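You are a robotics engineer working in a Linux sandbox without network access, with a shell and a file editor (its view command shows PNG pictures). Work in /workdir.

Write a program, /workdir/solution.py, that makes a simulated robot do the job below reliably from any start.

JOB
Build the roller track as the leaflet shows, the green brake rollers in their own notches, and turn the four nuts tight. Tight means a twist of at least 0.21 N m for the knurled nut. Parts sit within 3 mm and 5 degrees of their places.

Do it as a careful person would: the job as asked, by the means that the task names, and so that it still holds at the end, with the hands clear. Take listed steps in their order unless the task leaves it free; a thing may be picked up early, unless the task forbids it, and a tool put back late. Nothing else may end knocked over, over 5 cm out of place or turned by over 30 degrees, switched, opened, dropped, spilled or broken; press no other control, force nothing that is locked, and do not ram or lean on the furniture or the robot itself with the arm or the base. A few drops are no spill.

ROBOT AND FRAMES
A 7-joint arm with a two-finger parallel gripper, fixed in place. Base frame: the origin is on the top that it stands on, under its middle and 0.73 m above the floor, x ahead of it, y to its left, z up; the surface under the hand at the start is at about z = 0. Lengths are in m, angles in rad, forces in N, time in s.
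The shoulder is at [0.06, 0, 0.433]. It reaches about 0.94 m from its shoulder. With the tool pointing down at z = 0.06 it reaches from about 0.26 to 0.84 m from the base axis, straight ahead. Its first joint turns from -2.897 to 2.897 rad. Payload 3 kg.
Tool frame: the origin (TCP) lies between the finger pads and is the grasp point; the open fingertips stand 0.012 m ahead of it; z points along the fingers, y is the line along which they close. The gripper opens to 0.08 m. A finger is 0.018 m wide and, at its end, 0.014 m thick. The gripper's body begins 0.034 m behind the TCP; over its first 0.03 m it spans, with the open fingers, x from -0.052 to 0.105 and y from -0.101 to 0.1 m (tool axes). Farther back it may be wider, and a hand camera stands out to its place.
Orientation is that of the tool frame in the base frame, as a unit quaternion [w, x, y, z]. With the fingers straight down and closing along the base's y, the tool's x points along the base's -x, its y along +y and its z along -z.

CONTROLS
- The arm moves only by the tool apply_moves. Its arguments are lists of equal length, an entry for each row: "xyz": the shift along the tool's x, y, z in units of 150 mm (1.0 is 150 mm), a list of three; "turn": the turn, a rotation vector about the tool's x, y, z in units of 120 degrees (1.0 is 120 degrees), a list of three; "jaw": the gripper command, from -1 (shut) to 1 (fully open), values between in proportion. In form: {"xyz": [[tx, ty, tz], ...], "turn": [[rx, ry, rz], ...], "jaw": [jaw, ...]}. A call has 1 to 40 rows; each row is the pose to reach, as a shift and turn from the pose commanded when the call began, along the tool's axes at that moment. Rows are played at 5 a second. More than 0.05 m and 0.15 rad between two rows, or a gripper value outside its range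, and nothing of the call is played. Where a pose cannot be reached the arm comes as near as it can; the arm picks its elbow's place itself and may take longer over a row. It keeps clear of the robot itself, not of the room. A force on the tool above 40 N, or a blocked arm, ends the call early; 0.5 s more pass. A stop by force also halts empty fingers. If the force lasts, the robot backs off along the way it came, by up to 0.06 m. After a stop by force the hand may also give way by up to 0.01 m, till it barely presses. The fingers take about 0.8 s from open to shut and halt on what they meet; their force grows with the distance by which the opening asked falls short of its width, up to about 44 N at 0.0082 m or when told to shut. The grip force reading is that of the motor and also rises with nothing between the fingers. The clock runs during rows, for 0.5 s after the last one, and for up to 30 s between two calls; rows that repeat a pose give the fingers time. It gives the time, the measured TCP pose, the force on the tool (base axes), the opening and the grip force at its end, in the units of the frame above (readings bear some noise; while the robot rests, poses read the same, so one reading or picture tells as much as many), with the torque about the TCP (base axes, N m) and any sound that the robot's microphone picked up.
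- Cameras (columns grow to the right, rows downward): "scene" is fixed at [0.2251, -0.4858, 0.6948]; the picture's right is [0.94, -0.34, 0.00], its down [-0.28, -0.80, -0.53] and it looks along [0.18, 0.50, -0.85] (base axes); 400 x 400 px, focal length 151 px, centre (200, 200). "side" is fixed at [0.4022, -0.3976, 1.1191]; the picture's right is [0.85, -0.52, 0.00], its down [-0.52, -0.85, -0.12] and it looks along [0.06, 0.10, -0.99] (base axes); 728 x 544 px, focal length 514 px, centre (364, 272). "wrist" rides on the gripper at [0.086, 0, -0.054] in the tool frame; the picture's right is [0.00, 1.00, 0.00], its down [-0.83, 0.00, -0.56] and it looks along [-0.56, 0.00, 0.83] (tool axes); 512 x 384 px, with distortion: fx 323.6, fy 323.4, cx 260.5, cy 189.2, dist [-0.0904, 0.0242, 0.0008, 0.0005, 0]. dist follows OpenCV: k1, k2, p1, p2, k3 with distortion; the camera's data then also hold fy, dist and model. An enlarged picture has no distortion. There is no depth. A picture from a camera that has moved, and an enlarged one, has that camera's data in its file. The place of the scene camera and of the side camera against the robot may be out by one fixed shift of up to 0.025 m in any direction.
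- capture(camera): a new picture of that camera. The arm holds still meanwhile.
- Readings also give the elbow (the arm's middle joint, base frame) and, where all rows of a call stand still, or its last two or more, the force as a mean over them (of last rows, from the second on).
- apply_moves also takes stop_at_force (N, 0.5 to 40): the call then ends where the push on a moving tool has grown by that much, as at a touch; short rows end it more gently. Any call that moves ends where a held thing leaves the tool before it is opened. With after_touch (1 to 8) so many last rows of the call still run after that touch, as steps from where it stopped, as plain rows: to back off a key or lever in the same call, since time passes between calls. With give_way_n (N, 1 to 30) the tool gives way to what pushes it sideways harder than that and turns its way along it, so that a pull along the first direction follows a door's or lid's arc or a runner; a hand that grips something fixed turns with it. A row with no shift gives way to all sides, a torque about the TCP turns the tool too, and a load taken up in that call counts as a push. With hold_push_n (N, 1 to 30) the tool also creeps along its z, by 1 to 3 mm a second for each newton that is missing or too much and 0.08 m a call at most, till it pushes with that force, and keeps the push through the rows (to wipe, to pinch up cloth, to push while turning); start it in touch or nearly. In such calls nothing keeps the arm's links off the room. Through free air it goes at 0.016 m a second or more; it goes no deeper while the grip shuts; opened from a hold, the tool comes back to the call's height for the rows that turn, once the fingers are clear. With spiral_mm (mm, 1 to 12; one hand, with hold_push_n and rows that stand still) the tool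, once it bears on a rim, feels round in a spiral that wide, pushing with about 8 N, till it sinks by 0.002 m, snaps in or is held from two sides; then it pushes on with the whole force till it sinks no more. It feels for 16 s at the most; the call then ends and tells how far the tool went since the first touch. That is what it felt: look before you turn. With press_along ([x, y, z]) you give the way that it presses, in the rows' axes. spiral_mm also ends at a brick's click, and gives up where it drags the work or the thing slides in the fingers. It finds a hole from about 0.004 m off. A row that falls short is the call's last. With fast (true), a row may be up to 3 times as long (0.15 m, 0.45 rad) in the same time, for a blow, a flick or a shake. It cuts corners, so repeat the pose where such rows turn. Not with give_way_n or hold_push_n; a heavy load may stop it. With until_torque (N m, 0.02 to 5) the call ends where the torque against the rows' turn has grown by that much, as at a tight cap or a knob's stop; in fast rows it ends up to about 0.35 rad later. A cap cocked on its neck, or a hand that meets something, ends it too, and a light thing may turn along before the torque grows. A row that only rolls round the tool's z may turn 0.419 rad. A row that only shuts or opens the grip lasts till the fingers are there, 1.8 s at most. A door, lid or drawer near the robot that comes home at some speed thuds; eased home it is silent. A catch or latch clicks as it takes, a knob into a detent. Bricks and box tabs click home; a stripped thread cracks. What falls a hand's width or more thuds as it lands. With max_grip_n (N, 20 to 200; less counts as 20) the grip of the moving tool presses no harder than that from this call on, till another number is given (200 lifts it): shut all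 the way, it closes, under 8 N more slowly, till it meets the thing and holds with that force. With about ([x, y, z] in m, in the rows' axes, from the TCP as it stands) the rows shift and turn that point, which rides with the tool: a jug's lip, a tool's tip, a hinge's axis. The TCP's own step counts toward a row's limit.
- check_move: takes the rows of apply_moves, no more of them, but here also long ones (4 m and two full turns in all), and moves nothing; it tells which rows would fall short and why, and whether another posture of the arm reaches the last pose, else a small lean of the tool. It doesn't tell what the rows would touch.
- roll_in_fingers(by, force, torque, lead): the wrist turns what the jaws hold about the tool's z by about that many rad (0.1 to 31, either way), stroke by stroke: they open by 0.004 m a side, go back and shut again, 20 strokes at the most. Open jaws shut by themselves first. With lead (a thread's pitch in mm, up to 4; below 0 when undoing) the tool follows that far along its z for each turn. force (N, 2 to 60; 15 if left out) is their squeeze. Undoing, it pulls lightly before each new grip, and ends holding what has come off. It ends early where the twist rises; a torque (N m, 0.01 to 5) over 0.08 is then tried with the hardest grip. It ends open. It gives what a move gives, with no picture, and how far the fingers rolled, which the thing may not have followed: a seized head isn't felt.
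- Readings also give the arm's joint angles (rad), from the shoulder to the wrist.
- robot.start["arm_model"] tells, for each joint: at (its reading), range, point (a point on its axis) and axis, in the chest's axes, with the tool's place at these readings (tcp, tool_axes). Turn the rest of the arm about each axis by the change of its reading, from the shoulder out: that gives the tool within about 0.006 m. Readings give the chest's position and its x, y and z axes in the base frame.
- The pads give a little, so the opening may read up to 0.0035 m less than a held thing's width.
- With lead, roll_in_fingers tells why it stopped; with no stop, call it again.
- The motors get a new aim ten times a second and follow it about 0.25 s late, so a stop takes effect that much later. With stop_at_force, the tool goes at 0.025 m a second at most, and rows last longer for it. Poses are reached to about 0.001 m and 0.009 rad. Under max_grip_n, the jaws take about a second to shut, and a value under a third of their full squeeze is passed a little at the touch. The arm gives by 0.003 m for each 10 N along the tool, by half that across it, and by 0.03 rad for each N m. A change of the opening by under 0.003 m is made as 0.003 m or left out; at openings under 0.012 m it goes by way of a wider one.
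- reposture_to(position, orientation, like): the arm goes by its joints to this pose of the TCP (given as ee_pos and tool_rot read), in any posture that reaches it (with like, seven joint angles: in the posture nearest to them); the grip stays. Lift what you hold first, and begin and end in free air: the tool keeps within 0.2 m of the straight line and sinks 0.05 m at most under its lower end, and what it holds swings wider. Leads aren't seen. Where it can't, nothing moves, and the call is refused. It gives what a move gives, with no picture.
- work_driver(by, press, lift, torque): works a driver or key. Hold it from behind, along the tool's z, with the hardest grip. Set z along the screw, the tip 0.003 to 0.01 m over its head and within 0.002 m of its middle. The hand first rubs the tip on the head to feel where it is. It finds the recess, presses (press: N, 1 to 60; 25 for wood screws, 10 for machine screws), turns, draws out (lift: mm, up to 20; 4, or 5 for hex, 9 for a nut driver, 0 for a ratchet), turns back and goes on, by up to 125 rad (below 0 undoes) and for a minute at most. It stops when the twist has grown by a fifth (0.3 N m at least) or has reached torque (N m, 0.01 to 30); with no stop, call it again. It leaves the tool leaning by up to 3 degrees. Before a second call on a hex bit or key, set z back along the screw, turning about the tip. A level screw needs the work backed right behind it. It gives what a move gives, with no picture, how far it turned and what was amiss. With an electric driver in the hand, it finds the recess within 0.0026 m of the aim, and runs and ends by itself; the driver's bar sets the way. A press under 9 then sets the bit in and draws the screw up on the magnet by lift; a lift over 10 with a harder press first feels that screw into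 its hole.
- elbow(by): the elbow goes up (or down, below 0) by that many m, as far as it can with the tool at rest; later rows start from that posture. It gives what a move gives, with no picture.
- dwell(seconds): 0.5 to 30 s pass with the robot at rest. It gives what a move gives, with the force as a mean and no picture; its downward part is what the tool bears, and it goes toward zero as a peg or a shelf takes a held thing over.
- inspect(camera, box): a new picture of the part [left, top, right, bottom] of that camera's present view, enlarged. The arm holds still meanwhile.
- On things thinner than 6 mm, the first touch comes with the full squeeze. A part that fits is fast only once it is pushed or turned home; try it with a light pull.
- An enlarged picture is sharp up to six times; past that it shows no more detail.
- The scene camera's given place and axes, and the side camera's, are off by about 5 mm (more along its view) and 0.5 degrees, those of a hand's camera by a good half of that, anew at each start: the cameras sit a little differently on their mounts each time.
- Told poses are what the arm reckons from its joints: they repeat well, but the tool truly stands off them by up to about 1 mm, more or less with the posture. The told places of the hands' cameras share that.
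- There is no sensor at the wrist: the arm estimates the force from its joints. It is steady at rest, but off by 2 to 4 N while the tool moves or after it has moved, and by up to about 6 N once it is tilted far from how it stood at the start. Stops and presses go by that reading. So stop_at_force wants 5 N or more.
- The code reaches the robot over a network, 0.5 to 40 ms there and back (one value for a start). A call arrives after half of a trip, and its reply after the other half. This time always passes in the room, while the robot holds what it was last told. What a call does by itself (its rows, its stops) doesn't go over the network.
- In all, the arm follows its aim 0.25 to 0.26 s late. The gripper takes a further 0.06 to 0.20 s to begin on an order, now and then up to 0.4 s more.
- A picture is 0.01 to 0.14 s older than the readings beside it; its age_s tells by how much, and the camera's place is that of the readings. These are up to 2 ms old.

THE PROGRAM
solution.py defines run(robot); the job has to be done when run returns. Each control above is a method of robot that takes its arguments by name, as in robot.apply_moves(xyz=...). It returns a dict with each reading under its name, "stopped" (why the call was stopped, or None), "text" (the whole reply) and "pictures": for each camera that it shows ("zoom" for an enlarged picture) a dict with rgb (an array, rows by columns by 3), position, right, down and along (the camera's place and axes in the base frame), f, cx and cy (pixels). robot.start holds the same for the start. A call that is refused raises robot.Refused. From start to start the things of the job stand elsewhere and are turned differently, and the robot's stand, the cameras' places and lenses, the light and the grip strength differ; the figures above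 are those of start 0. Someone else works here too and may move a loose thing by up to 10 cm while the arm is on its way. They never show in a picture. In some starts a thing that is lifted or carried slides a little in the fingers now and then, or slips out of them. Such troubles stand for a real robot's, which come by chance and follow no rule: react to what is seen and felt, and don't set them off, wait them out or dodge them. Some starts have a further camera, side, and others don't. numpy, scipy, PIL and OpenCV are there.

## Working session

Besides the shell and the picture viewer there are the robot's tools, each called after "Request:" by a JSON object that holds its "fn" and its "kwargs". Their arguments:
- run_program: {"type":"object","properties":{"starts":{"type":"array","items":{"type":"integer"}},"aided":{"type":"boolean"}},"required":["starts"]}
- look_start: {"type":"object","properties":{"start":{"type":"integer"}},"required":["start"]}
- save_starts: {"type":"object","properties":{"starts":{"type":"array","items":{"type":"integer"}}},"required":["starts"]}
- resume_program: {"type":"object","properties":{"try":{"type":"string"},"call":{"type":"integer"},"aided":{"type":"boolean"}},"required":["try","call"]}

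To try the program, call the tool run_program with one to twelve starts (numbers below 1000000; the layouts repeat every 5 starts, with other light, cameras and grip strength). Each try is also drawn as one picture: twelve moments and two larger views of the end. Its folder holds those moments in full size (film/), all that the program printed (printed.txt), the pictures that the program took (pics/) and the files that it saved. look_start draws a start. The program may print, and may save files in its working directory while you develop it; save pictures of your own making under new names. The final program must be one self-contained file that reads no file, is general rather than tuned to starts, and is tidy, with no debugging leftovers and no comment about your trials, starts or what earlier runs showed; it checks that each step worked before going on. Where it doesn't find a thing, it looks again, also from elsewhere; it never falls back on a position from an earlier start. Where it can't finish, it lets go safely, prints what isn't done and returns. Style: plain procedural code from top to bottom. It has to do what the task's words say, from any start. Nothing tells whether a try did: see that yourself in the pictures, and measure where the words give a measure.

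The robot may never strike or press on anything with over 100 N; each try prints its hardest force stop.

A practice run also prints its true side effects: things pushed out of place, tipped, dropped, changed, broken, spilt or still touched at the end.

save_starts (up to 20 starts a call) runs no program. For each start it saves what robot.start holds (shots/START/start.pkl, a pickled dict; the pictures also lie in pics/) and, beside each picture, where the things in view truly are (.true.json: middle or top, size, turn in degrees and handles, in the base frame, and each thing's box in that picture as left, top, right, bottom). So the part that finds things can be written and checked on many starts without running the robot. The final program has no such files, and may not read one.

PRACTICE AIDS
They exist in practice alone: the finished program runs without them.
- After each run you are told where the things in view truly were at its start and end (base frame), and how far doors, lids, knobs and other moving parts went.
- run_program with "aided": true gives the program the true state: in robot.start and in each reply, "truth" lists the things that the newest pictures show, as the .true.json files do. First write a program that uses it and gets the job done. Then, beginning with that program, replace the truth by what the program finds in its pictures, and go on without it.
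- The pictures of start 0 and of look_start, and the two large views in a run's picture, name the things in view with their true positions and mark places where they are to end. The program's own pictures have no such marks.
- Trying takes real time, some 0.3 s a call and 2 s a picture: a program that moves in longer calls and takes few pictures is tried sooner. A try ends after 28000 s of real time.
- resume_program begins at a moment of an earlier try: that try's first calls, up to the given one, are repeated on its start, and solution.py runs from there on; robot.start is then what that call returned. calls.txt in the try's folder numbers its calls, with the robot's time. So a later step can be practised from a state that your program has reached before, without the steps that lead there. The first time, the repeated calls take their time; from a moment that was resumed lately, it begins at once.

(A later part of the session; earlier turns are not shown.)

```bash
cd /workdir; wc -l dev/p*.py; cat dev/p1_geo.py
```

```text
  197 dev/p1_geo.py
  483 dev/p2_see.py
  162 dev/p3_move.py
  474 dev/p4_job.py
 1316 total
"""Builds the roller track of the leaflet: rollers and end stop, then the rails, then the nuts.

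Things are found by fitting simple solid models to the edges in the hand camera's pictures.
Poses are 4 x 4 matrices in the base frame; lengths are in m and angles in rad.
"""
import itertools

import cv2
import numpy as np
from scipy.spatial.transform import Rotation

inv = np.linalg.inv
norm = np.linalg.norm
QUARTER = np.pi / 2


# ---------------------------------------------------------------- geometry

def pose(place=(0, 0, 0), turn=(0, 0, 0)):
    T = np.eye(4)
    T[:3, :3] = Rotation.from_rotvec(turn).as_matrix()
    T[:3, 3] = place
    return T


def level(place, yaw=0.0):
    return pose(place, (0, 0, yaw))


def raised(T, height):
    return pose((0, 0, height)) @ T


def backed(tool, by):
    return tool @ pose((0, 0, -by))


def apply(T, points):
    return np.asarray(points, float) @ T[:3, :3].T + T[:3, 3]


def difference(A, B):
    """The shift and the turn that lead from A to B, in A's axes."""
    D = inv(A) @ B
    return D[:3, 3], Rotation.from_matrix(D[:3, :3]).as_rotvec()


def distance(A, B):
    return norm(A[:3, 3] - B[:3, 3])


def heading(T):
    return np.arctan2(T[1, 0], T[0, 0])


def between(a, b):
    """The pose midway between two points, with its x toward the second."""
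    x, y, z = b - a
    return level((a + b) / 2, np.arctan2(y, x)) @ pose(turn=(0, -np.arctan2(z, np.hypot(x, y)), 0))


def both_ways(*amounts):
    return [0] + [sign * amount for amount in amounts for sign in (1, -1)]


def box(x, y, z, bevel=0.0):
    """The corners of a box with the given extents."""
    corners = np.array(list(itertools.product(x, y, z)), float)
    if not bevel:
        return corners
    inward = np.sign(corners.mean(0) - corners) * bevel
    return np.vstack([corners + inward * keep for keep in 1 - np.eye(3)])


def drum(rings, axis):
    """The corners of a round solid, given as (radius, place along the axis) pairs."""
    a = np.linspace(0, 2 * np.pi, 48, endpoint=False)
    corners = [np.c_[r * np.cos(a), r * np.sin(a), np.full(len(a), at)] for r, at in rings]
    return np.roll(np.vstack(corners), axis + 1, axis=1)


def dots(solids, spacing):
    """Points spread through these boxes."""
    points = []
    for solid in solids:
        axes = [np.linspace(a, b, 2 + int((b - a) / spacing)) for a, b in zip(solid.min(0), solid.max(0))]
        points.append(np.array(list(itertools.product(*axes))))
    return np.vstack(points)


def blocks(T, solids):
    """Solids as obstacles: for each, the way into its axes and its extents there."""
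    return [(inv(T), solid.min(0), solid.max(0)) for solid in solids]


# ---------------------------------------------------------------- the kit

SIDES = (-1, 1)
DARK = (-0.35, -0.35, -0.35)
WALL_TOP = 0.045
STUD_TOP = 0.0752
STUDS = list(itertools.product((-0.186, 0.186), (-0.081, 0.081)))
NOTCHES = 0.1337 - 0.04187 * np.arange(8)  # counted from the end stop's slot
SLOT = 0.1637
THREAD = 0.007  # how far a nut runs down its stud
PITCH = 0.001
TIGHT = 0.21
SWING = 0.9  # how far the hand may turn either way over a stud, with the leaflet behind it

# A part's origin is its middle; x runs along it and z is up. The fingers close along its y.
#   tint:    weighs the logarithms of red, green and blue so that it outscores its surroundings
#   marks:   dark discs on it (holes, bearings), each with the way it faces
#   nest:    the piece of tray or holder that stands round it
#   rest:    the height of its middle as it is laid out
#   heights: the heights at which its ends may lie after a fall, and lies: the ways it may then be turned
#   rise:    where it is held, above its middle
#   entry:   how deep it goes into its seat, and drop: from how high above that it may be let go
#   play, stray, slide: how far a guess at its pose may be out: as laid out, after a fall, in the fingers
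#   blur:    the least slide in the fingers that the camera can tell
FRAME = dict(
    name='frame', colour='blue', tint=(-1, 0, 1), size=(0.43, 0.19), marks=[],
    solids=[box((-0.2, 0.2), (s * 0.07, s * 0.0918), (0, WALL_TOP), 0.0003) for s in SIDES]
    + [box(x, (-0.075, 0.075), (0, 0.012), 0.0003) for x in ((-0.2, -0.176), (-0.022, 0.002), (0.176, 0.2))]
    + [box((s * 0.185, s * 0.222), (-0.0122, 0.0122), (0, 0.004), 0.0003) for s in SIDES])

STEEL = dict(
    name='steel roller', colour='grey', tint=None, size=(0.162, 0.026),
    solids=[drum([(r, s * x) for s in SIDES for r, x in ((0.013, 0.0635), (0.0115, 0.0665))], 0),
            drum([(r, s * x) for s in SIDES for r, x in ((0.004, 0.08), (0.003, 0.081))], 0)],
    marks=[(drum([(0.011, s * 0.0665)], 0), (s, 0, 0)) for s in SIDES],
    nest=[box((s * 0.07, s * 0.089), (-0.023, 0.023), (-0.026, 0.004)) for s in SIDES]
    + [box((-0.07, 0.07), (-0.023, 0.023), (-0.026, -0.02))],
    rest=0.026, heights=(0.012, 0.036, 0.06), lies=[pose()], rise=0.004, entry=0.013, drop=0.005,
    play=(0.02, 0.02, 0.0045, 0, 0.025, 0.2), stray=(0.02, 0.02, 0.015, 0, 0.15, 0.2),
    slide=(0.005, 0.002, 0.005, 0, 0.1, 0.015), blur=0.0035)

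GREEN = dict(STEEL, name='green roller', colour='green')

STOP = dict(
    name='end stop', colour='red', tint=(1, -1, 0), size=(0.163, 0.0075), marks=[],
    solids=[box((-0.0676, 0.0676), (-0.00375, 0.00375), (-0.033, 0.033), 0.0004),
            box((-0.0815, 0.0815), (-0.00375, 0.00375), (-0.033, -0.0036), 0.0004)],
    nest=[box((-0.055, 0.055), (-0.016, 0.016), (-0.038, -0.013))],
    rest=0.038, heights=(0.01, 0.035, 0.06), lies=[pose(turn=(roll, 0, 0)) for roll in both_ways(0.5, 1, QUARTER)],
    rise=0.026, entry=0.03, drop=0.015,
    play=(0.02, 0.02, 0.0015, 0.05, 0.01, 0.2), stray=(0.02, 0.02, 0.015, 0.25, 0.15, 0.2),
    slide=(0.005, 0.001, 0.005, 0, 0.1, 0.01), blur=0.003)

RAIL = dict(
    name='rail', colour='yellow', tint=(1, 0, -1), size=(0.4, 0.02), nest=[],
    solids=[box((-0.2, 0.2), (-0.01, 0.01), (-0.009, 0.009), 0.0005)],
    marks=[(drum([(0.0036, 0.009)], 2) + (s * 0.186, 0, 0), (0, 0, 1)) for s in SIDES],
    rest=0.009, heights=(0.009, 0.032, 0.056, 0.08, 0.105), lies=[pose()],
    rise=0.0085, entry=0.0305, drop=0.004,
    play=(0.03, 0.02, 0.0006, 0, 0.0015, 0.2), stray=(0.03, 0.02, 0.015, 0.03, 0.1, 0.2),
    slide=(0, 0.001, 0.005, 0, 0.1, 0.01), blur=0.0)

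NUT = dict(
    name='nut', colour='yellow', tint=(1, 0, -1), size=(0.028, 0.028), nest=[],
    solids=[drum([(0.0125, -0.0041), (0.0131, -0.0033), (0.0131, 0.0075), (0.0124, 0.0087)], 2),
            drum([(0.0091, -0.0083), (0.0091, 0)], 2)],
    marks=[(drum([(0.0033, 0.0087)], 2), (0, 0, 1)), (drum([(0.0033, -0.0083)], 2), (0, 0, -1))],
    rest=0.0087, heights=(0.011, 0.033, 0.055),
    lies=[pose(), pose(turn=(0, np.pi, 0))]
    + [level((0, 0, 0), k * np.pi / 4) @ pose(turn=(0, QUARTER, 0)) for k in range(8)],
    rise=0.007, entry=0.006, drop=0.003,
    play=(0.02, 0.02, 0.0006, 0, 0, 0), stray=(0.01, 0.01, 0.01, 0.25, 0.25, 0),
    slide=(0.001, 0.001, 0.004, 0, 0.025, 0), blur=0.002)

# The robot: its shoulder, its stand and the bench under it, and its hand in the tool's axes.
SHOULDER = np.array([0.06, 0, 0.433])
STAND = [box((-0.21, 0.15), (-0.115, 0.115), (0, 0.1)), box((-0.22, 0.159), (-0.124, 0.124), (0.06, 0.105)),
         box((-2, 2), (-2, 2), (-1, 0))]
CAMERA = pose((0.086, 0, -0.054), (0, -0.597, 0))
LENS_IN_CAMERA_AXES = np.array([0, -0.0408, -0.093])
HAND = np.vstack([dots([box((-0.021, 0.021), (-0.101, 0.101), (-0.06, -0.034)),
                        box((-0.031, 0.031), (-0.101, 0.101), (-0.1, -0.06)),
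                        box((-0.052, -0.02), (-0.017, 0.017), (-0.09, -0.041))], 0.012),
                  apply(CAMERA, dots([box((-0.0125, 0.0125), (-0.012, 0.012), (-0.025, 0))], 0.008))])
DOWN = np.diag([-1.0, 1.0, -1.0, 1.0])
YAWS = (-1.85, 1.9)  # the ways the hand can face all over the bench, given its last joint's range


def finger_solids(opening):
    half = opening / 2
    return ([box((-0.009, 0.009), (s * half, s * (half + 0.014)), (-0.01, 0.012)) for s in SIDES]
            + [box((-0.011, 0.011), (s * (half + 0.002), s * (half + y)), (-0.034, z))
               for s in SIDES for y, z in ((0.02, -0.008), (0.028, -0.016))])


def is_roller(part):
    return part is STEEL or part is GREEN


# What the robot knows at present: its last readings, the cameras' corrections, the things seen.
now = dict(jaw=1.0, mount=np.eye(4), white={}, held=None, loose=[], placed=[], nests=[])
```

```bash
cd /workdir; cat dev/p2_see.py
```

```text
# ---------------------------------------------------------------- seeing

def as_view(shot, camera):
    u, _, vt = np.linalg.svd(np.c_[shot['right'], shot['down'], shot['along']])
    told = np.eye(4)
    told[:3, :3] = u @ vt
    told[:3, 3] = shot['position']
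    if camera == 'wrist':
        told[:3, 3] = now['tool'][:3, 3] + told[:3, :3] @ LENS_IN_CAMERA_AXES
    rgb = cv2.GaussianBlur(shot['rgb'].astype(np.float32), (0, 0), 0.6)
    tone = np.log(cv2.GaussianBlur(rgb, (0, 0), 0.6) + 3)
    white = now['white'].setdefault(camera, np.median(tone.reshape(-1, 3), 0))
    fingers = [(way, low - 0.002, high + 0.002) for way, low, high in blocks(now['tool'], finger_solids(now['width']))]
    return dict(rgb=rgb, tone=tone - white, told=told, camera=told @ now['mount'] if camera == 'wrist' else told,
                f=shot['f'], centre=np.array([shot['cx'], shot['cy']]) - 0.5, fingers=fingers)


def look(robot, camera='wrist', window=None):
    """An undistorted picture of the camera's whole view, or of a window of it."""
    height, width = now['shapes'][camera]
    reply = robot.inspect(camera=camera, box=window or [0, 0, width, height])
    return as_view(reply['pictures']['zoom'], camera)


def look_closer(robot, view, uv):
    """An enlarged picture round these pixels of a whole view of the hand camera."""
    height, width = now['shapes']['wrist']
    size = np.array([width, height])
    half = size / 2 * np.clip(1.5 * (np.ptp(uv, axis=0) / size).max(), 1 / 6, 1)
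    middle = view['centre'] + 1.04 * ((uv.min(0) + uv.max(0)) / 2 - view['centre'])
    middle = np.clip(middle, half, size - half)
    return look(robot, window=[int(v) for v in (*(middle - half), *(middle + half))])


def pixels(view, in_camera):
    return view['f'] * in_camera[..., :2] / in_camera[..., 2:] + view['centre']


def project(view, points):
    return pixels(view, apply(inv(view['camera']), points))


def on_plane(view, uv, height):
    """Where the lines of sight through these pixels meet a level plane."""
    rays = np.c_[(uv - view['centre']) / view['f'], np.ones(len(uv))] @ view['camera'][:3, :3].T
    eye = view['camera'][:3, 3]
    return eye + rays * ((height - eye[2]) / np.minimum(rays[:, 2], -1e-3))[:, None]


def sample(image, uv, mode=cv2.INTER_LINEAR):
    uv = uv.astype(np.float32)
    return cv2.remap(image, uv[..., 0], uv[..., 1], mode, borderMode=cv2.BORDER_REPLICATE)


def coloured(tone, colour):
    red, blue = tone[..., 0] - tone[..., 1], tone[..., 2] - tone[..., 1]
    if colour == 'blue':
        return (blue - red > 0.4) & (blue > 0.15)
    if colour == 'yellow':
        return (blue < -0.62) & (red > 0) & (red < 0.6)
    if colour == 'red':
        return (red > 0.7) & (blue > -0.4)
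    if colour == 'green':
        return (red < -0.4) & (blue < -0.1)
    return (np.abs(red) < 0.17) & (np.abs(blue) < 0.2)


def silhouette(view, to_camera, solid):
    """The corners of a convex solid's outline, in its own axes and in the picture."""
    depth = apply(to_camera, solid)[:, 2] - 0.015
    front = depth > 0
    if not front.any():
        return None
    if not front.all():
        a, b = solid[front][:, None], solid[~front][None]
        share = depth[front][:, None] / (depth[front][:, None] - depth[~front][None])
        solid = np.vstack([solid[front], (a + (b - a) * share[..., None]).reshape(-1, 3)])
    uv = pixels(view, apply(to_camera, solid))
    order = cv2.convexHull(uv.astype(np.float32), returnPoints=False)[:, 0]
    return solid[order], uv[order]


def cover(view, T, solids):
    """The pixels that these solids fill."""
    mask = np.zeros(view['rgb'].shape[:2], np.uint8)
    for solid in solids:
        hull = silhouette(view, inv(view['camera']) @ T, solid)
        if hull is not None:
            cv2.fillConvexPoly(mask, np.round(hull[1] * 8).astype(np.int32), 1, shift=3)
    return mask


def outline(view, T, solid):
    """Points evenly spread on a solid's outline: in its axes, in the picture, and the way outward."""
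    to_camera = inv(view['camera']) @ T
    hull = silhouette(view, to_camera, solid)
    if hull is None:
        return np.zeros((0, 3)), np.zeros((0, 2)), np.zeros((0, 2))
    corners, uv = (np.vstack([h, h[:1]]) for h in hull)
    depth = apply(to_camera, corners)[:, 2]
    run = np.r_[0, np.cumsum(norm(np.diff(uv, axis=0), axis=1))]
    spacing = np.clip(run[-1] / 30, 2, 5)
    at = np.arange(spacing / 2, run[-1], spacing)
    k = np.searchsorted(run, at) - 1
    t = (at - run[k]) / (run[k + 1] - run[k])
    t = t * depth[k] / (t * depth[k] + (1 - t) * depth[k + 1])
    points = corners[k] + (corners[k + 1] - corners[k]) * t[:, None]
    along = uv[k + 1] - uv[k]
    along /= norm(along, axis=1, keepdims=True)
    return points, pixels(view, apply(to_camera, points)), along[:, ::-1] * (1, -1)


def hidden(view, points, obstacles):
    """Tells which points lie behind an obstacle."""
    eye = view['camera'][:3, 3]
    behind = np.zeros(len(points), bool)
    for way, low, high in obstacles:
        start = apply(way, eye)
        ray = apply(way, points) - start + 1e-12
        a, b = (low - start) / ray, (high - start) / ray
        enter, leave = np.minimum(a, b).max(1), np.maximum(a, b).min(1)
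        behind |= (enter < leave) & (leave > 0) & (enter < 1 - 0.002 / norm(ray, axis=1))
    return behind


def nearest_edges(view, uv, outward, tint, reach):
    """Searches across an outline for a step in colour; gives its offset and whether there is one."""
    steps = np.arange(-reach - 5, reach + 6)
    line = uv[:, None] + outward[:, None] * steps[None, :, None]
    along = outward[:, None, ::-1] * (1, -1)
    profile = np.mean([sample(view['rgb'], line + along * by) for by in (-1.5, 0, 1.5)], 0)
    tone = np.log(profile + 6)
    step = (tone[:, 3:-7] + tone[:, 4:-6] - tone[:, 6:-4] - tone[:, 7:-3]) / 2
    if tint is None:
        slope = (tone[:, :-10] - tone[:, 3:-7] + tone[:, 7:-3] - tone[:, 10:]) / 2
        shade = np.maximum(np.abs(step.mean(2)) - np.abs(slope.mean(2)), 0)
        strength = np.minimum(0.7 * shade, 0.3) + 1.6 * norm(step - step.mean(2, keepdims=True), axis=2)
    else:
        strength = step @ np.array(tint, float)
    best = np.argmax(strength * (1 - 0.4 * (steps[5:-5] / reach) ** 2), 1)
    rows = np.arange(len(best))
    window = profile[rows[:, None], best[:, None] + np.arange(11)]
    inner, outer = window[:, 1:3].mean(1), window[:, 8:10].mean(1)
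    inside = np.einsum('nkc,nc->n', window[:, 3:8] - outer[:, None], inner - outer)
    inside = inside / (((inner - outer) ** 2).sum(1) + 1e-6) - 2.5
    found = strength[rows, best] > (0.07 if tint is None else 0.15)
    return steps[5:-5][best] + np.where(np.abs(inside) < 1.5, inside, 0), found


def edges(view, part, T, reach, obstacles):
    """Pairs the points of a part's outline that should show with the edges found near them."""
    eye = apply(inv(T), view['camera'][:3, 3])
    height, width = view['rgb'].shape[:2]
    filled = cover(view, T, part['solids'])
    marks = [mark for mark, facing in part['marks'] if (eye - mark[0]) @ facing > 0.2 * norm(eye - mark[0])]
    pairs = [(np.zeros((0, 3)), np.zeros((0, 2)), np.zeros((0, 2)), np.zeros(0, bool))]
    for solid, is_mark in [(s, False) for s in part['solids']] + [(m, True) for m in marks]:
        points, uv, outward = outline(view, T, solid)
        shown = (uv > 6).all(1) & (uv < (width - 7, height - 7)).all(1)
        shown &= ~hidden(view, apply(T, points), view['fingers'] + obstacles)
        if shown.any() and not is_mark:
            along = outward[:, ::-1] * (1, -1)
            beside = np.stack([uv + outward * a + along * b for a in (2.5, 5) for b in (-2, 0, 2)], 1)
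            shown &= ~sample(filled, beside, cv2.INTER_NEAREST).any(1)
        if shown.any():
            points, uv, outward = points[shown], uv[shown], outward[shown]
            offset, found = nearest_edges(view, uv, outward, DARK if is_mark else part['tint'], reach)
            pairs.append((points, uv + outward * offset[:, None], outward, found))
    return [np.concatenate(column) for column in zip(*pairs)]


def misfit(view, T, pairs):
    points, uv, outward, found = pairs
    return np.where(found, ((project(view, apply(T, points)) - uv) * outward).sum(1), 1e3)


def solve(residuals, x, play, scales):
    """Robust least squares over several views; play tells how far from zero each unknown may lie."""
    free = np.flatnonzero(play)
    prior = 1 / np.asarray(play, float)[free] ** 2
    scale = np.concatenate([np.full(len(r), s) for r, s in zip(residuals(x), scales)])
    x = x.copy()
    for _ in range(4):
        r = np.concatenate(residuals(x))
        J = np.stack([np.concatenate(residuals(x + 1e-6 * np.eye(len(x))[k])) - r for k in free], 1) / 1e-6
        weight = 0.25 / (1 + (r / scale) ** 2) ** 2
        x[free] -= np.linalg.solve(J.T @ (J * weight[:, None]) + np.diag(prior), J.T @ (weight * r) + prior * x[free])
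    return x


def fit(views, part, guess, play, obstacles=(), slack=0.015):
    """The pose near the guess at which a part's outline lies on the edges, and how well it does.

    Besides the pose, each view may show the part a little too thick or thin. The agreement is the
    share of the outline that is matched, in the worst view, with the part's ends counting double.
    """
    x = np.zeros(6 + len(views))
    scales = [view['f'] / distance(guess, view['camera']) for view in views]
    for share in (1, 0.6, 0.3, 0, 0):
        reaches = [int(np.clip(share * slack * scale, 3, 40)) for scale in scales]
        T = guess @ pose(x[:3], x[3:6])
        pairs = [edges(view, part, T, reach, list(obstacles)) for view, reach in zip(views, reaches)]
        if min(found.sum() for *_, found in pairs) < 12:
            return guess, 0.0

        def residuals(x):
            T = guess @ pose(x[:3], x[3:6])
            return [misfit(v, T, p) + swell for v, p, swell in zip(views, pairs, x[6:])]

        x = solve(residuals, x, list(play) + [0.5] * len(views), [reach / 2 for reach in reaches])
    agreement = []
    for r, (points, *_), scale in zip(residuals(x), pairs, scales):
        matched = np.abs(r) < max(1.2, 0.0006 * scale)
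        at_end = np.abs(points[:, 0]) > 0.39 * part['size'][0]
        agreement.append((matched.mean() + (matched[at_end].mean() if at_end.sum() > 8 else matched.mean())) / 2)
    return guess @ pose(x[:3], x[3:6]), min(agreement)


def calibrate(views, frame):
    """Finds the hand camera's true mounting together with the frame's pose."""
    play = [0.02, 0.02, 0, 0, 0, 0.1] + [0.004] * 3 + [0.006] * 3 + [0.5]
    x = np.zeros(13)
    for reach in (16, 10, 6, 4, 3):
        pairs = [edges(view, FRAME, frame @ pose(x[:3], x[3:6]), reach, []) for view in views]

        def residuals(x):
            T, mount = frame @ pose(x[:3], x[3:6]), pose(x[6:9], x[9:12])
            return [misfit(dict(v, camera=v['told'] @ mount), T, p) + x[12] for v, p in zip(views, pairs)]

        x = solve(residuals, x, play, [reach / 2] * len(views))
        now['mount'] = pose(x[6:9], x[9:12])
        for view in views:
            view['camera'] = view['told'] @ now['mount']
    return frame @ pose(x[:3], x[3:6]), np.mean(np.abs(np.concatenate(residuals(x))) < 1.2)


def blobs(mask, least):
    """The outlines of a mask's patches, as pixels."""
    contours, _ = cv2.findContours(mask.astype(np.uint8), cv2.RETR_EXTERNAL, cv2.CHAIN_APPROX_NONE)
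    return [c[:, 0].astype(float) for c in contours if cv2.contourArea(c) >= least]


def guesses_by_colour(view, part, masked, height):
    """The ends of the patches that have a part's colour and about its size; a rail may show in pieces."""
    mask = cv2.morphologyEx((coloured(view['tone'], part['colour']) & ~masked).astype(np.uint8),
                            cv2.MORPH_CLOSE, np.ones((3, 3), np.uint8))
    length, width = part['size']
    patches = [on_plane(view, uv, height) for uv in sorted(blobs(mask, 25), key=len, reverse=True)]
    found = []
    while patches:
        patch = patches.pop(0)
        middle, sides, angle = cv2.minAreaRect(patch[:, :2].astype(np.float32))
        T = level((*middle, height), np.radians(angle) + (QUARTER if sides[0] < sides[1] else 0))
        if part is RAIL and max(sides) > 0.08:
            in_line = [(np.abs(apply(inv(T), other)[:, :2]) < (length - max(sides) / 2, 0.025)).all() for other in patches]
            patch = np.vstack([patch, *itertools.compress(patches, in_line)])
            patches = [other for other, joined in zip(patches, in_line) if not joined]
        along = apply(inv(T), patch)[:, 0]
        if 0.5 * length < np.ptp(along) < 1.3 * length + 0.02 and 0.5 * width < min(sides) < width + 0.45 * length + 0.01:
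            found.append(apply(T, [(along.min(), 0, 0), (along.max(), 0, 0)]))
    return found


def guesses_by_edges(view, part, masked, height):
    """The ends of what may be rollers: pairs of parallel edges with the right colour between them."""
    cell, n = 0.0015, 321
    centre = on_plane(view, view['centre'][None], height)[0]
    grid = (np.stack(np.meshgrid(np.arange(n), np.arange(n)), -1) - n // 2) * cell + centre[:2]
    in_camera = apply(inv(view['camera']), np.dstack([grid, np.full((n, n), height)]))
    in_camera[..., 2] = np.maximum(in_camera[..., 2], 1e-3)
    uv = pixels(view, in_camera)
    shown = (uv > 0).all(2) & (uv < view['rgb'].shape[1::-1]).all(2)
    tone = sample(view['tone'], uv)
    own = coloured(tone, part['colour']) & shown & (sample(masked.astype(np.uint8), uv, cv2.INTER_NEAREST) == 0)
    tone = tone - 0.6 * tone.mean(2, keepdims=True)
    gx, gy = (cv2.Sobel(tone, cv2.CV_32F, *axis) / 4 * shown[..., None] for axis in ((1, 0), (0, 1)))
    xx, xy, yy = (gx * gx).sum(2), (gx * gy).sum(2), (gy * gy).sum(2)
    best, best_yaw = np.zeros((n, n), np.float32), np.zeros((n, n))
    for degrees in range(0, 180, 3):
        c, s = np.cos(np.radians(degrees)), np.sin(np.radians(degrees))
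        along = np.sqrt(np.abs(c * c * xx + 2 * c * s * xy + s * s * yy))
        across = np.sqrt(np.abs(s * s * xx - 2 * c * s * xy + c * c * yy))
        maps = np.dstack([np.clip(across - 2 * along, 0, 0.1) * 10, np.clip(along, 0, 0.15) / 0.15, own])
        turn = cv2.getRotationMatrix2D((n // 2, n // 2), degrees, 1)
        side, end, body = cv2.split(cv2.warpAffine(maps.astype(np.float32), turn, (n, n)))
        side = cv2.dilate(cv2.blur(side, (75, 1)), np.ones((3, 1), np.uint8))
        tips = cv2.dilate(cv2.blur(end, (1, 13)), np.ones((1, 9), np.uint8))
        score = np.minimum(np.roll(side, 9, 0), np.roll(side, -9, 0)) * cv2.blur(body, (81, 11)) ** 2
        score *= (0.3 + (np.roll(tips, 44, 1) + np.roll(tips, -44, 1)) / 2) * (1 - cv2.blur(end, (75, 9)))
        score = cv2.warpAffine(score, turn, (n, n), flags=cv2.WARP_INVERSE_MAP | cv2.INTER_LINEAR)
        best_yaw[score > best] = np.radians(degrees)
        best = np.maximum(best, score)
    found = []
    while best.max() > 0.1 and len(found) < 16:
        at = np.unravel_index(best.argmax(), best.shape)
        T = level((*grid[at], height), best_yaw[at])
        near = np.abs((grid - grid[at]) @ T[:2, :2])
        best[(near[..., 0] < 0.09) & (near[..., 1] < 0.014)] = 0
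        eye = apply(inv(T), view['camera'][:3, 3])
        parallax = 0.011 * eye[0] / norm(eye[1:])  # the side that shows is nearer than the axis
        found.append(ends(part, T @ pose((parallax, 0, 0))))
    return found


def guesses(view, part, height, known):
    """The ends of all that may be a part of this kind at about this height, but for the known things."""
    masked = cover(view, now['tool'], finger_solids(now['width']))
    for kind, T in known:
        if kind['colour'] == part['colour'] and not is_roller(kind):
            masked |= cover(view, T, kind['solids'])
    masked = cv2.dilate(masked, np.ones((5, 5), np.uint8)) > 0
    found = (guesses_by_edges if is_roller(part) else guesses_by_colour)(view, part, masked, height)
    return [guess for guess in found if not coincides(view, part, between(*guess), known, 0.008)]


def coincides(view, part, T, things, within):
    """Tells whether a part at this pose would show where one of these things of its shape does."""
    uv = project(view, ends(part, T))
    return any(kind['size'] == part['size'] and overlap(part, between(*on_plane(view, uv, U[2, 3])), U, within)
               for kind, U in things)


def lies(view, part, guess):
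    """The poses, at any height and slant, in which a part would show where the guess does."""
    for heights in itertools.product(part['heights'], repeat=2):
        if np.ptp(heights) < 0.4 * part['size'][0]:
            T = between(*on_plane(view, project(view, guess), np.array(heights)))
            yield from (T @ lie for lie in part['lies'])


def bench():
    """Axes on the bench under the frame's middle: x along the frame, y toward the leaflet behind it."""
    return level((*now['frame'][:2, 3], 0), now['ahead'] - QUARTER)


def leaflet():
    """The room that is left to the leaflet, which leans back."""
    return blocks(bench() @ pose((0, 0.125, 0), (-0.49, 0, 0)), [box((-0.33, 0.33), (0, 0.2), (0, 0.31))])


def obstacles(part=None, T=None):
    """All that is known to stand on the bench, but for this loose part."""
    things = now['placed'] + [(kind, U) for kind, U in now['loose'] if kind is not part or not overlap(part, T, U)]
    studs = [box((x - 0.004, x + 0.004), (y - 0.004, y + 0.004), (0, STUD_TOP)) for x, y in STUDS]
    found = blocks(now['frame'], FRAME['solids'] + studs) + leaflet()
    for kind, U in things:
        found += blocks(U, kind['solids'])
    for kind, U in now['nests'] + now['loose']:
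        if at_rest(kind, U):
            found += blocks(level((*U[:2, 3], kind['rest']), heading(U)), kind['nest'])
    return found


def at_rest(part, T):
    """Tells whether a part lies level, at the height at which it was laid out."""
    return abs(T[2, 3] - part['rest']) < 0.0045 and abs(T[2, 0]) < 0.04 and T[2, 2] > 0.99


def gleam(view, T):
    """How much brighter than both of its flanks the brightest line along a roller is."""
    eye = apply(inv(T), view['camera'][:3, 3])
    across = np.array([0, -eye[2], eye[1]]) / norm(eye[1:])
    points = np.linspace(-0.055, 0.055, 23)[:, None, None] * (1, 0, 0) + np.linspace(-0.0115, 0.0115, 13)[:, None] * across
    profile = np.median(sample(view['tone'], project(view, apply(T, points))).mean(2), 0)
    peak = profile.argmax()
    return profile[peak] - max(profile[:peak + 1].min(), profile[peak:].min())


def believable(views, part, T):
    """Tells that a part at this pose is inside nothing else, that most of it shows, and that steel gleams."""
    around = obstacles(part, T)
    core = apply(T, np.linspace(-0.37, 0.37, 9)[:, None] * (part['size'][0], 0, 0))
    if clearance(core, around) < -0.002 or not 0.001 < T[2, 3] < 0.1:
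        return False
    if part is STEEL and max(gleam(view, T) for view in views) < 0.22:
        return False
    return any(len(edges(view, part, T, 3, around)[0]) > 0.55 * len(edges(dict(view, fingers=[]), part, T, 3, [])[0])
               for view in views)


def best_fits(views, part, starts, play, least, known):
    """Fits a part from all these starts; gives the different poses that agree well enough, the best first."""
    fits = [fit(views, part, T, play, obstacles(part, T), 0.008) for T in starts]
    found = []
    for T, agreement in sorted(fits, key=lambda pair: -pair[1]):
        taken = known + [(part, U) for U in found]
        if agreement > least and not all(coincides(view, part, T, taken, 0.014) for view in views):
            found += [T] if believable(views, part, T) else []
    return found


def detect(view, part):
    """The poses of the parts of a kind that lie as they were laid out."""
    starts = [between(*guess) for guess in guesses(view, part, part['rest'], now['placed'])]
    return best_fits([view], part, starts, part['play'], 0.5, now['placed'])


def detect_astray(views, part, hint, within, least):
    """The poses of the parts of a kind, not known as yet, that lie anyhow near a hint."""
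    known = now['placed'] + now['loose']
    starts = [T for view in views for guess in guesses(view, part, hint[2, 3], known)
              if distance(between(*guess), hint) < within for T in lies(view, part, guess)]
    return best_fits(views, part, starts, part['stray'], least, known)


def in_sight(view, points):
    """Tells whether all these points are in the picture and clear of the fingers."""
    height, width = view['rgb'].shape[:2]
    uv = project(view, points)
    inside = (uv > 8).all() and (uv < (width - 8, height - 8)).all()
    return inside and (apply(inv(view['camera']), points)[:, 2] > 0).all() and not hidden(view, points, view['fingers']).any()


def ends(part, T):
    return apply(T, [(s * part['size'][0] / 2, 0, 0) for s in SIDES])


def take_stock(view, parts):
    """Brings the list of loose parts up to date with what a picture shows."""
    for part in parts:
        found = detect(view, part)
        whole = [T for T in found if in_sight(view, ends(part, T))]
        kept = [(kind, T) for kind, T in now['loose'] if kind is not part or not any(overlap(part, T, U) for U in whole)]
        cut = [T for T in found if not any(overlap(part, T, U) for U in whole + [U for kind, U in kept if kind is part])]
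        now['loose'] = kept + [(part, T) for T in whole + (cut if part is not NUT else [])]


def overlap(part, A, B, within=0.018):
    """Tells whether two sightings of a kind of part are of the same one."""
    along, across, _ = np.abs(difference(level(A[:3, 3], heading(A)), B)[0])
    parallel = part is NUT or abs(np.sin(heading(A) - heading(B))) < 0.35
    return parallel and across < within and along < max(within, part['size'][0] / 2)


# ---------------------------------------------------------------- the leaflet

def read_drawing(view):
    """The green rollers' notches, if the picture's middle shows the track drawn from above."""
    tone = view['tone']
    masks = {colour: coloured(tone, colour) for colour in ('yellow', 'green', 'blue')}
    masks['red'] = (tone[..., 0] - tone[..., 1] > 0.5) & (tone[..., 2] - tone[..., 1] > -0.35)
    ink = cv2.dilate(np.any(list(masks.values()), axis=0).astype(np.uint8), np.ones((9, 9), np.uint8))
    middle = np.array(ink.shape[::-1]) / 2
    patches = [uv for uv in blobs(ink, 5000) if cv2.pointPolygonTest(uv.astype(np.float32), tuple(middle), False) > 0]
    if not patches:
        return None
    drawing = cv2.fillPoly(np.zeros_like(ink), [patches[0].astype(np.int32)], 1) > 0
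    rails, reds, greens = (sorted(blobs(masks[c] & drawing, 60), key=len)[::-1] for c in ('yellow', 'red', 'green'))
    if len(rails) < 2 or not reds or len(greens) < 2:
        return None
    hull = cv2.convexHull(np.vstack(rails).astype(np.float32))[:, 0]
    rectangle = cv2.boxPoints(cv2.minAreaRect(hull))
    corners = np.array([hull[np.argmin(norm(hull - corner, axis=1))] for corner in rectangle])
    if norm(corners[0] - corners[1]) < norm(corners[1] - corners[2]):
        corners = np.roll(corners, 1, axis=0)
    plan = cv2.getPerspectiveTransform(corners, np.float32([(-0.2, -0.091), (0.2, -0.091), (0.2, 0.091), (-0.2, 0.091)]))
    red, *greens = (cv2.perspectiveTransform(uv[None], plan)[0] for uv in reds[:1] + greens[:2])
    places = np.array([(uv.min(0) + uv.max(0)) / 2 for uv in [red] + greens])
    places[:, 0] *= np.sign(places[0, 0])
    notches = [int(np.argmin(np.abs(NOTCHES - x))) for x in places[1:, 0]]
    errors = places - [(x, 0) for x in (SLOT, *NOTCHES[notches])]
    square = all(np.ptp(uv[:, 0]) < 0.036 and np.ptp(uv[:, 1]) > 0.11 for uv in greens)
    return sorted(notches) if square and np.abs(errors).max() < 0.009 and notches[0] != notches[1] else None


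def ink(view):
    """The pixels that are clearly coloured, with the gaps between near ones closed."""
    tone = view['tone']
    strong = (np.ptp(tone, axis=2) > 0.33).astype(np.uint8)
    size = int(view['f'] / 80) | 1
    return cv2.morphologyEx(strong, cv2.MORPH_CLOSE, np.ones((size, size), np.uint8))


def drawings(view):
    """The outlines of the patches of print that may show the track, the most nearly oblong first."""
    found = []
    for uv in blobs(ink(view), 600):
        hull = cv2.convexHull(uv.astype(np.float32))
        short, long = sorted(cv2.minAreaRect(hull)[1])
        if 1.5 < long / short < 4 and long < 200:
            found.append((cv2.contourArea(hull) / (short * long), uv))
    return [uv for _, uv in sorted(found, key=lambda pair: -pair[0])]
```

```bash
cd /workdir; cat dev/p3_move.py
```

```text
# ---------------------------------------------------------------- moving

def note(reply):
    w, x, y, z = reply['tool_rot']
    now['tool'] = pose(reply['ee_pos'], Rotation.from_quat([x, y, z, w]).as_rotvec())
    now['width'] = reply['width']
    return reply


def hand(place, yaw, tilt=0.0):
    """The tool pointing down, its camera facing along yaw; tilt turns the camera further down."""
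    return level(place, yaw) @ pose(turn=(0, tilt, 0)) @ DOWN


def facing(tool):
    return heading(tool @ DOWN)


def viewpoint(target, away, yaw, tilt=0.0):
    """The tool pose from which the camera has a target in the middle of its picture."""
    return hand(target - apply(hand((0, 0, 0), yaw, tilt) @ CAMERA, (0, 0, away)), yaw, tilt)


def from_wrist(tool):
    """How far the shoulder lies from the wrist joint: across the tool's axis, and back along it."""
    x, y, z = apply(inv(tool), SHOULDER)
    return np.hypot(x, y) - 0.088, -z - 0.207


def span(tool):
    """The distance from the shoulder to the wrist; the elbow's range allows 0.213 to 0.72."""
    return np.hypot(*from_wrist(tool))


def strain(tool):
    """Grows as a pose, or the way down to it, nears the ends of the elbow's and the wrist's ranges."""
    bend = np.arctan2(*from_wrist(tool))
    return 20 * max(0.0, 0.232 - span(backed(tool, 0.035))) + 8 * max(0.0, 0.76 - bend)


def within_reach(tool):
    """The pose moved out or in, till the arm is neither folded nor stretched and the hand is off its base."""
    outward = (tool[:3, 3] - SHOULDER) * (1, 1, 0)
    outward /= norm(outward)
    for _ in range(100):
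        if 0.228 < span(tool) < 0.705 and norm(apply(tool, HAND)[:, :2], axis=1).min() > 0.145:
            break
        tool = pose(outward * (0.003 if span(tool) < 0.6 else -0.003)) @ tool
    return tool


def rows_through(start, stations, step):
    rows = []
    for station in stations:
        shift, turn = difference(start, station)
        count = max(1, int(np.ceil(max(norm(shift) / step, norm(turn) / 0.135))))
        rows += [start @ pose(shift * k / count, turn * k / count) for k in range(1, count + 1)]
        start = station
    return rows


def as_rows(start, rows):
    steps = [difference(start, row) for row in rows]
    return dict(xyz=[(shift / 0.15).tolist() for shift, _ in steps],
                turn=[(turn / np.radians(120)).tolist() for _, turn in steps], jaw=[now['jaw']] * len(rows))


def move(robot, *stations, step=0.04, **options):
    """Moves the tool on straight lines through these poses; tells why it stopped, if it did."""
    start = now['tool']
    rows = rows_through(start, stations, step)
    while rows:
        reply = note(robot.apply_moves(**as_rows(start, rows[:40]), **options))
        if reply['stopped']:
            break
        start, rows = rows[:40][-1], rows[40:]
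    return reply['stopped']


def settle(robot, goal):
    """Corrects the tool's pose till it is as near to the goal as the arm can aim."""
    for attempt in range(5):
        shift, turn = difference(now['tool'], goal)
        ease = 1 + attempt / 8
        if norm(shift[:2]) < 0.0006 * ease and abs(shift[2]) < 0.0012 and np.abs(turn).max() < 0.005 * ease:
            break
        if move(robot, now['tool'] @ pose(shift, turn * (np.abs(turn) > 0.004)), step=0.02):
            return False
    return distance(now['tool'], goal) < 0.003


def clear_height():
    """The tool's height at which the fingers and what they hold pass over the work."""
    part = now['held'] and now['held']['part']
    below = part['rise'] - part['solids'][0][:, 2].min() if part else 0.012
    return 0.095 + below


def over(tool):
    return raised(tool, max(0.0, clear_height() - tool[2, 3]))


def route(goal):
    """Up, across and down to the goal, round the places and the turns that the arm cannot reach."""
    stations = [over(now['tool']), over(goal), goal]
    yaws = [facing(station) for station in stations[:2]]
    if np.ptp(yaws) > 2.5:
        stations.insert(1, hand((now['tool'][:3, 3] + goal[:3, 3]) / 2, np.mean(yaws)))
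        stations[1] = over(stations[1])
    return [within_reach(row) for row in rows_through(now['tool'], stations, 0.035)[:-1]] + [goal]


def travel(robot, goal):
    """Goes over the work to a pose; if the arm's posture bars the way, backs away from its base first."""
    carrying = now['held'] is not None
    for _ in range(3):
        move(robot, *route(goal))
        shift, turn = difference(now['tool'], goal)
        if norm(shift) < 0.006 and norm(turn) < 0.04:
            return True
        if carrying and not holding():
            return False
        outward = (now['tool'][:3, 3] - SHOULDER) * (1, 1, 0)
        move(robot, within_reach(over(pose(outward * (0.4 / norm(outward) - 1) / 2) @ now['tool'])))
    return False


def reachable(robot, *stations):
    rows = route(stations[0])
    rows = rows[:-3][::1 + len(rows) // 30] + rows[-3:] + list(stations[1:])
    return 'short' not in robot.check_move(**as_rows(now['tool'], rows))['text']


def jaw_for(opening):
    return float(np.clip(opening / 0.04 - 1, -1, 1))


def jaws(robot, opening):
    if jaw_for(opening) != now['jaw']:
        now['jaw'] = jaw_for(opening)
        move(robot, now['tool'])


def holding():
    """Tells from the opening whether the fingers still have the part."""
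    return now['held'] is not None and -0.004 < now['width'] - now['held']['part']['size'][1] < 0.003


def lower(robot, height, step=0.001):
    """Lowers the tool gently till it touches or has reached a height."""
    return move(robot, raised(now['tool'], height - now['tool'][2, 3]), step=step, stop_at_force=9)


def clearance(points, obstacles):
    """The least distance from these points to the obstacles; below zero inside one."""
    least = 1.0
    for way, low, high in obstacles:
        out = np.abs(apply(way, points) - (low + high) / 2) - (high - low) / 2
        least = min(least, (norm(np.maximum(out, 0), axis=1) + np.minimum(out.max(1), 0)).min())
    return least
```

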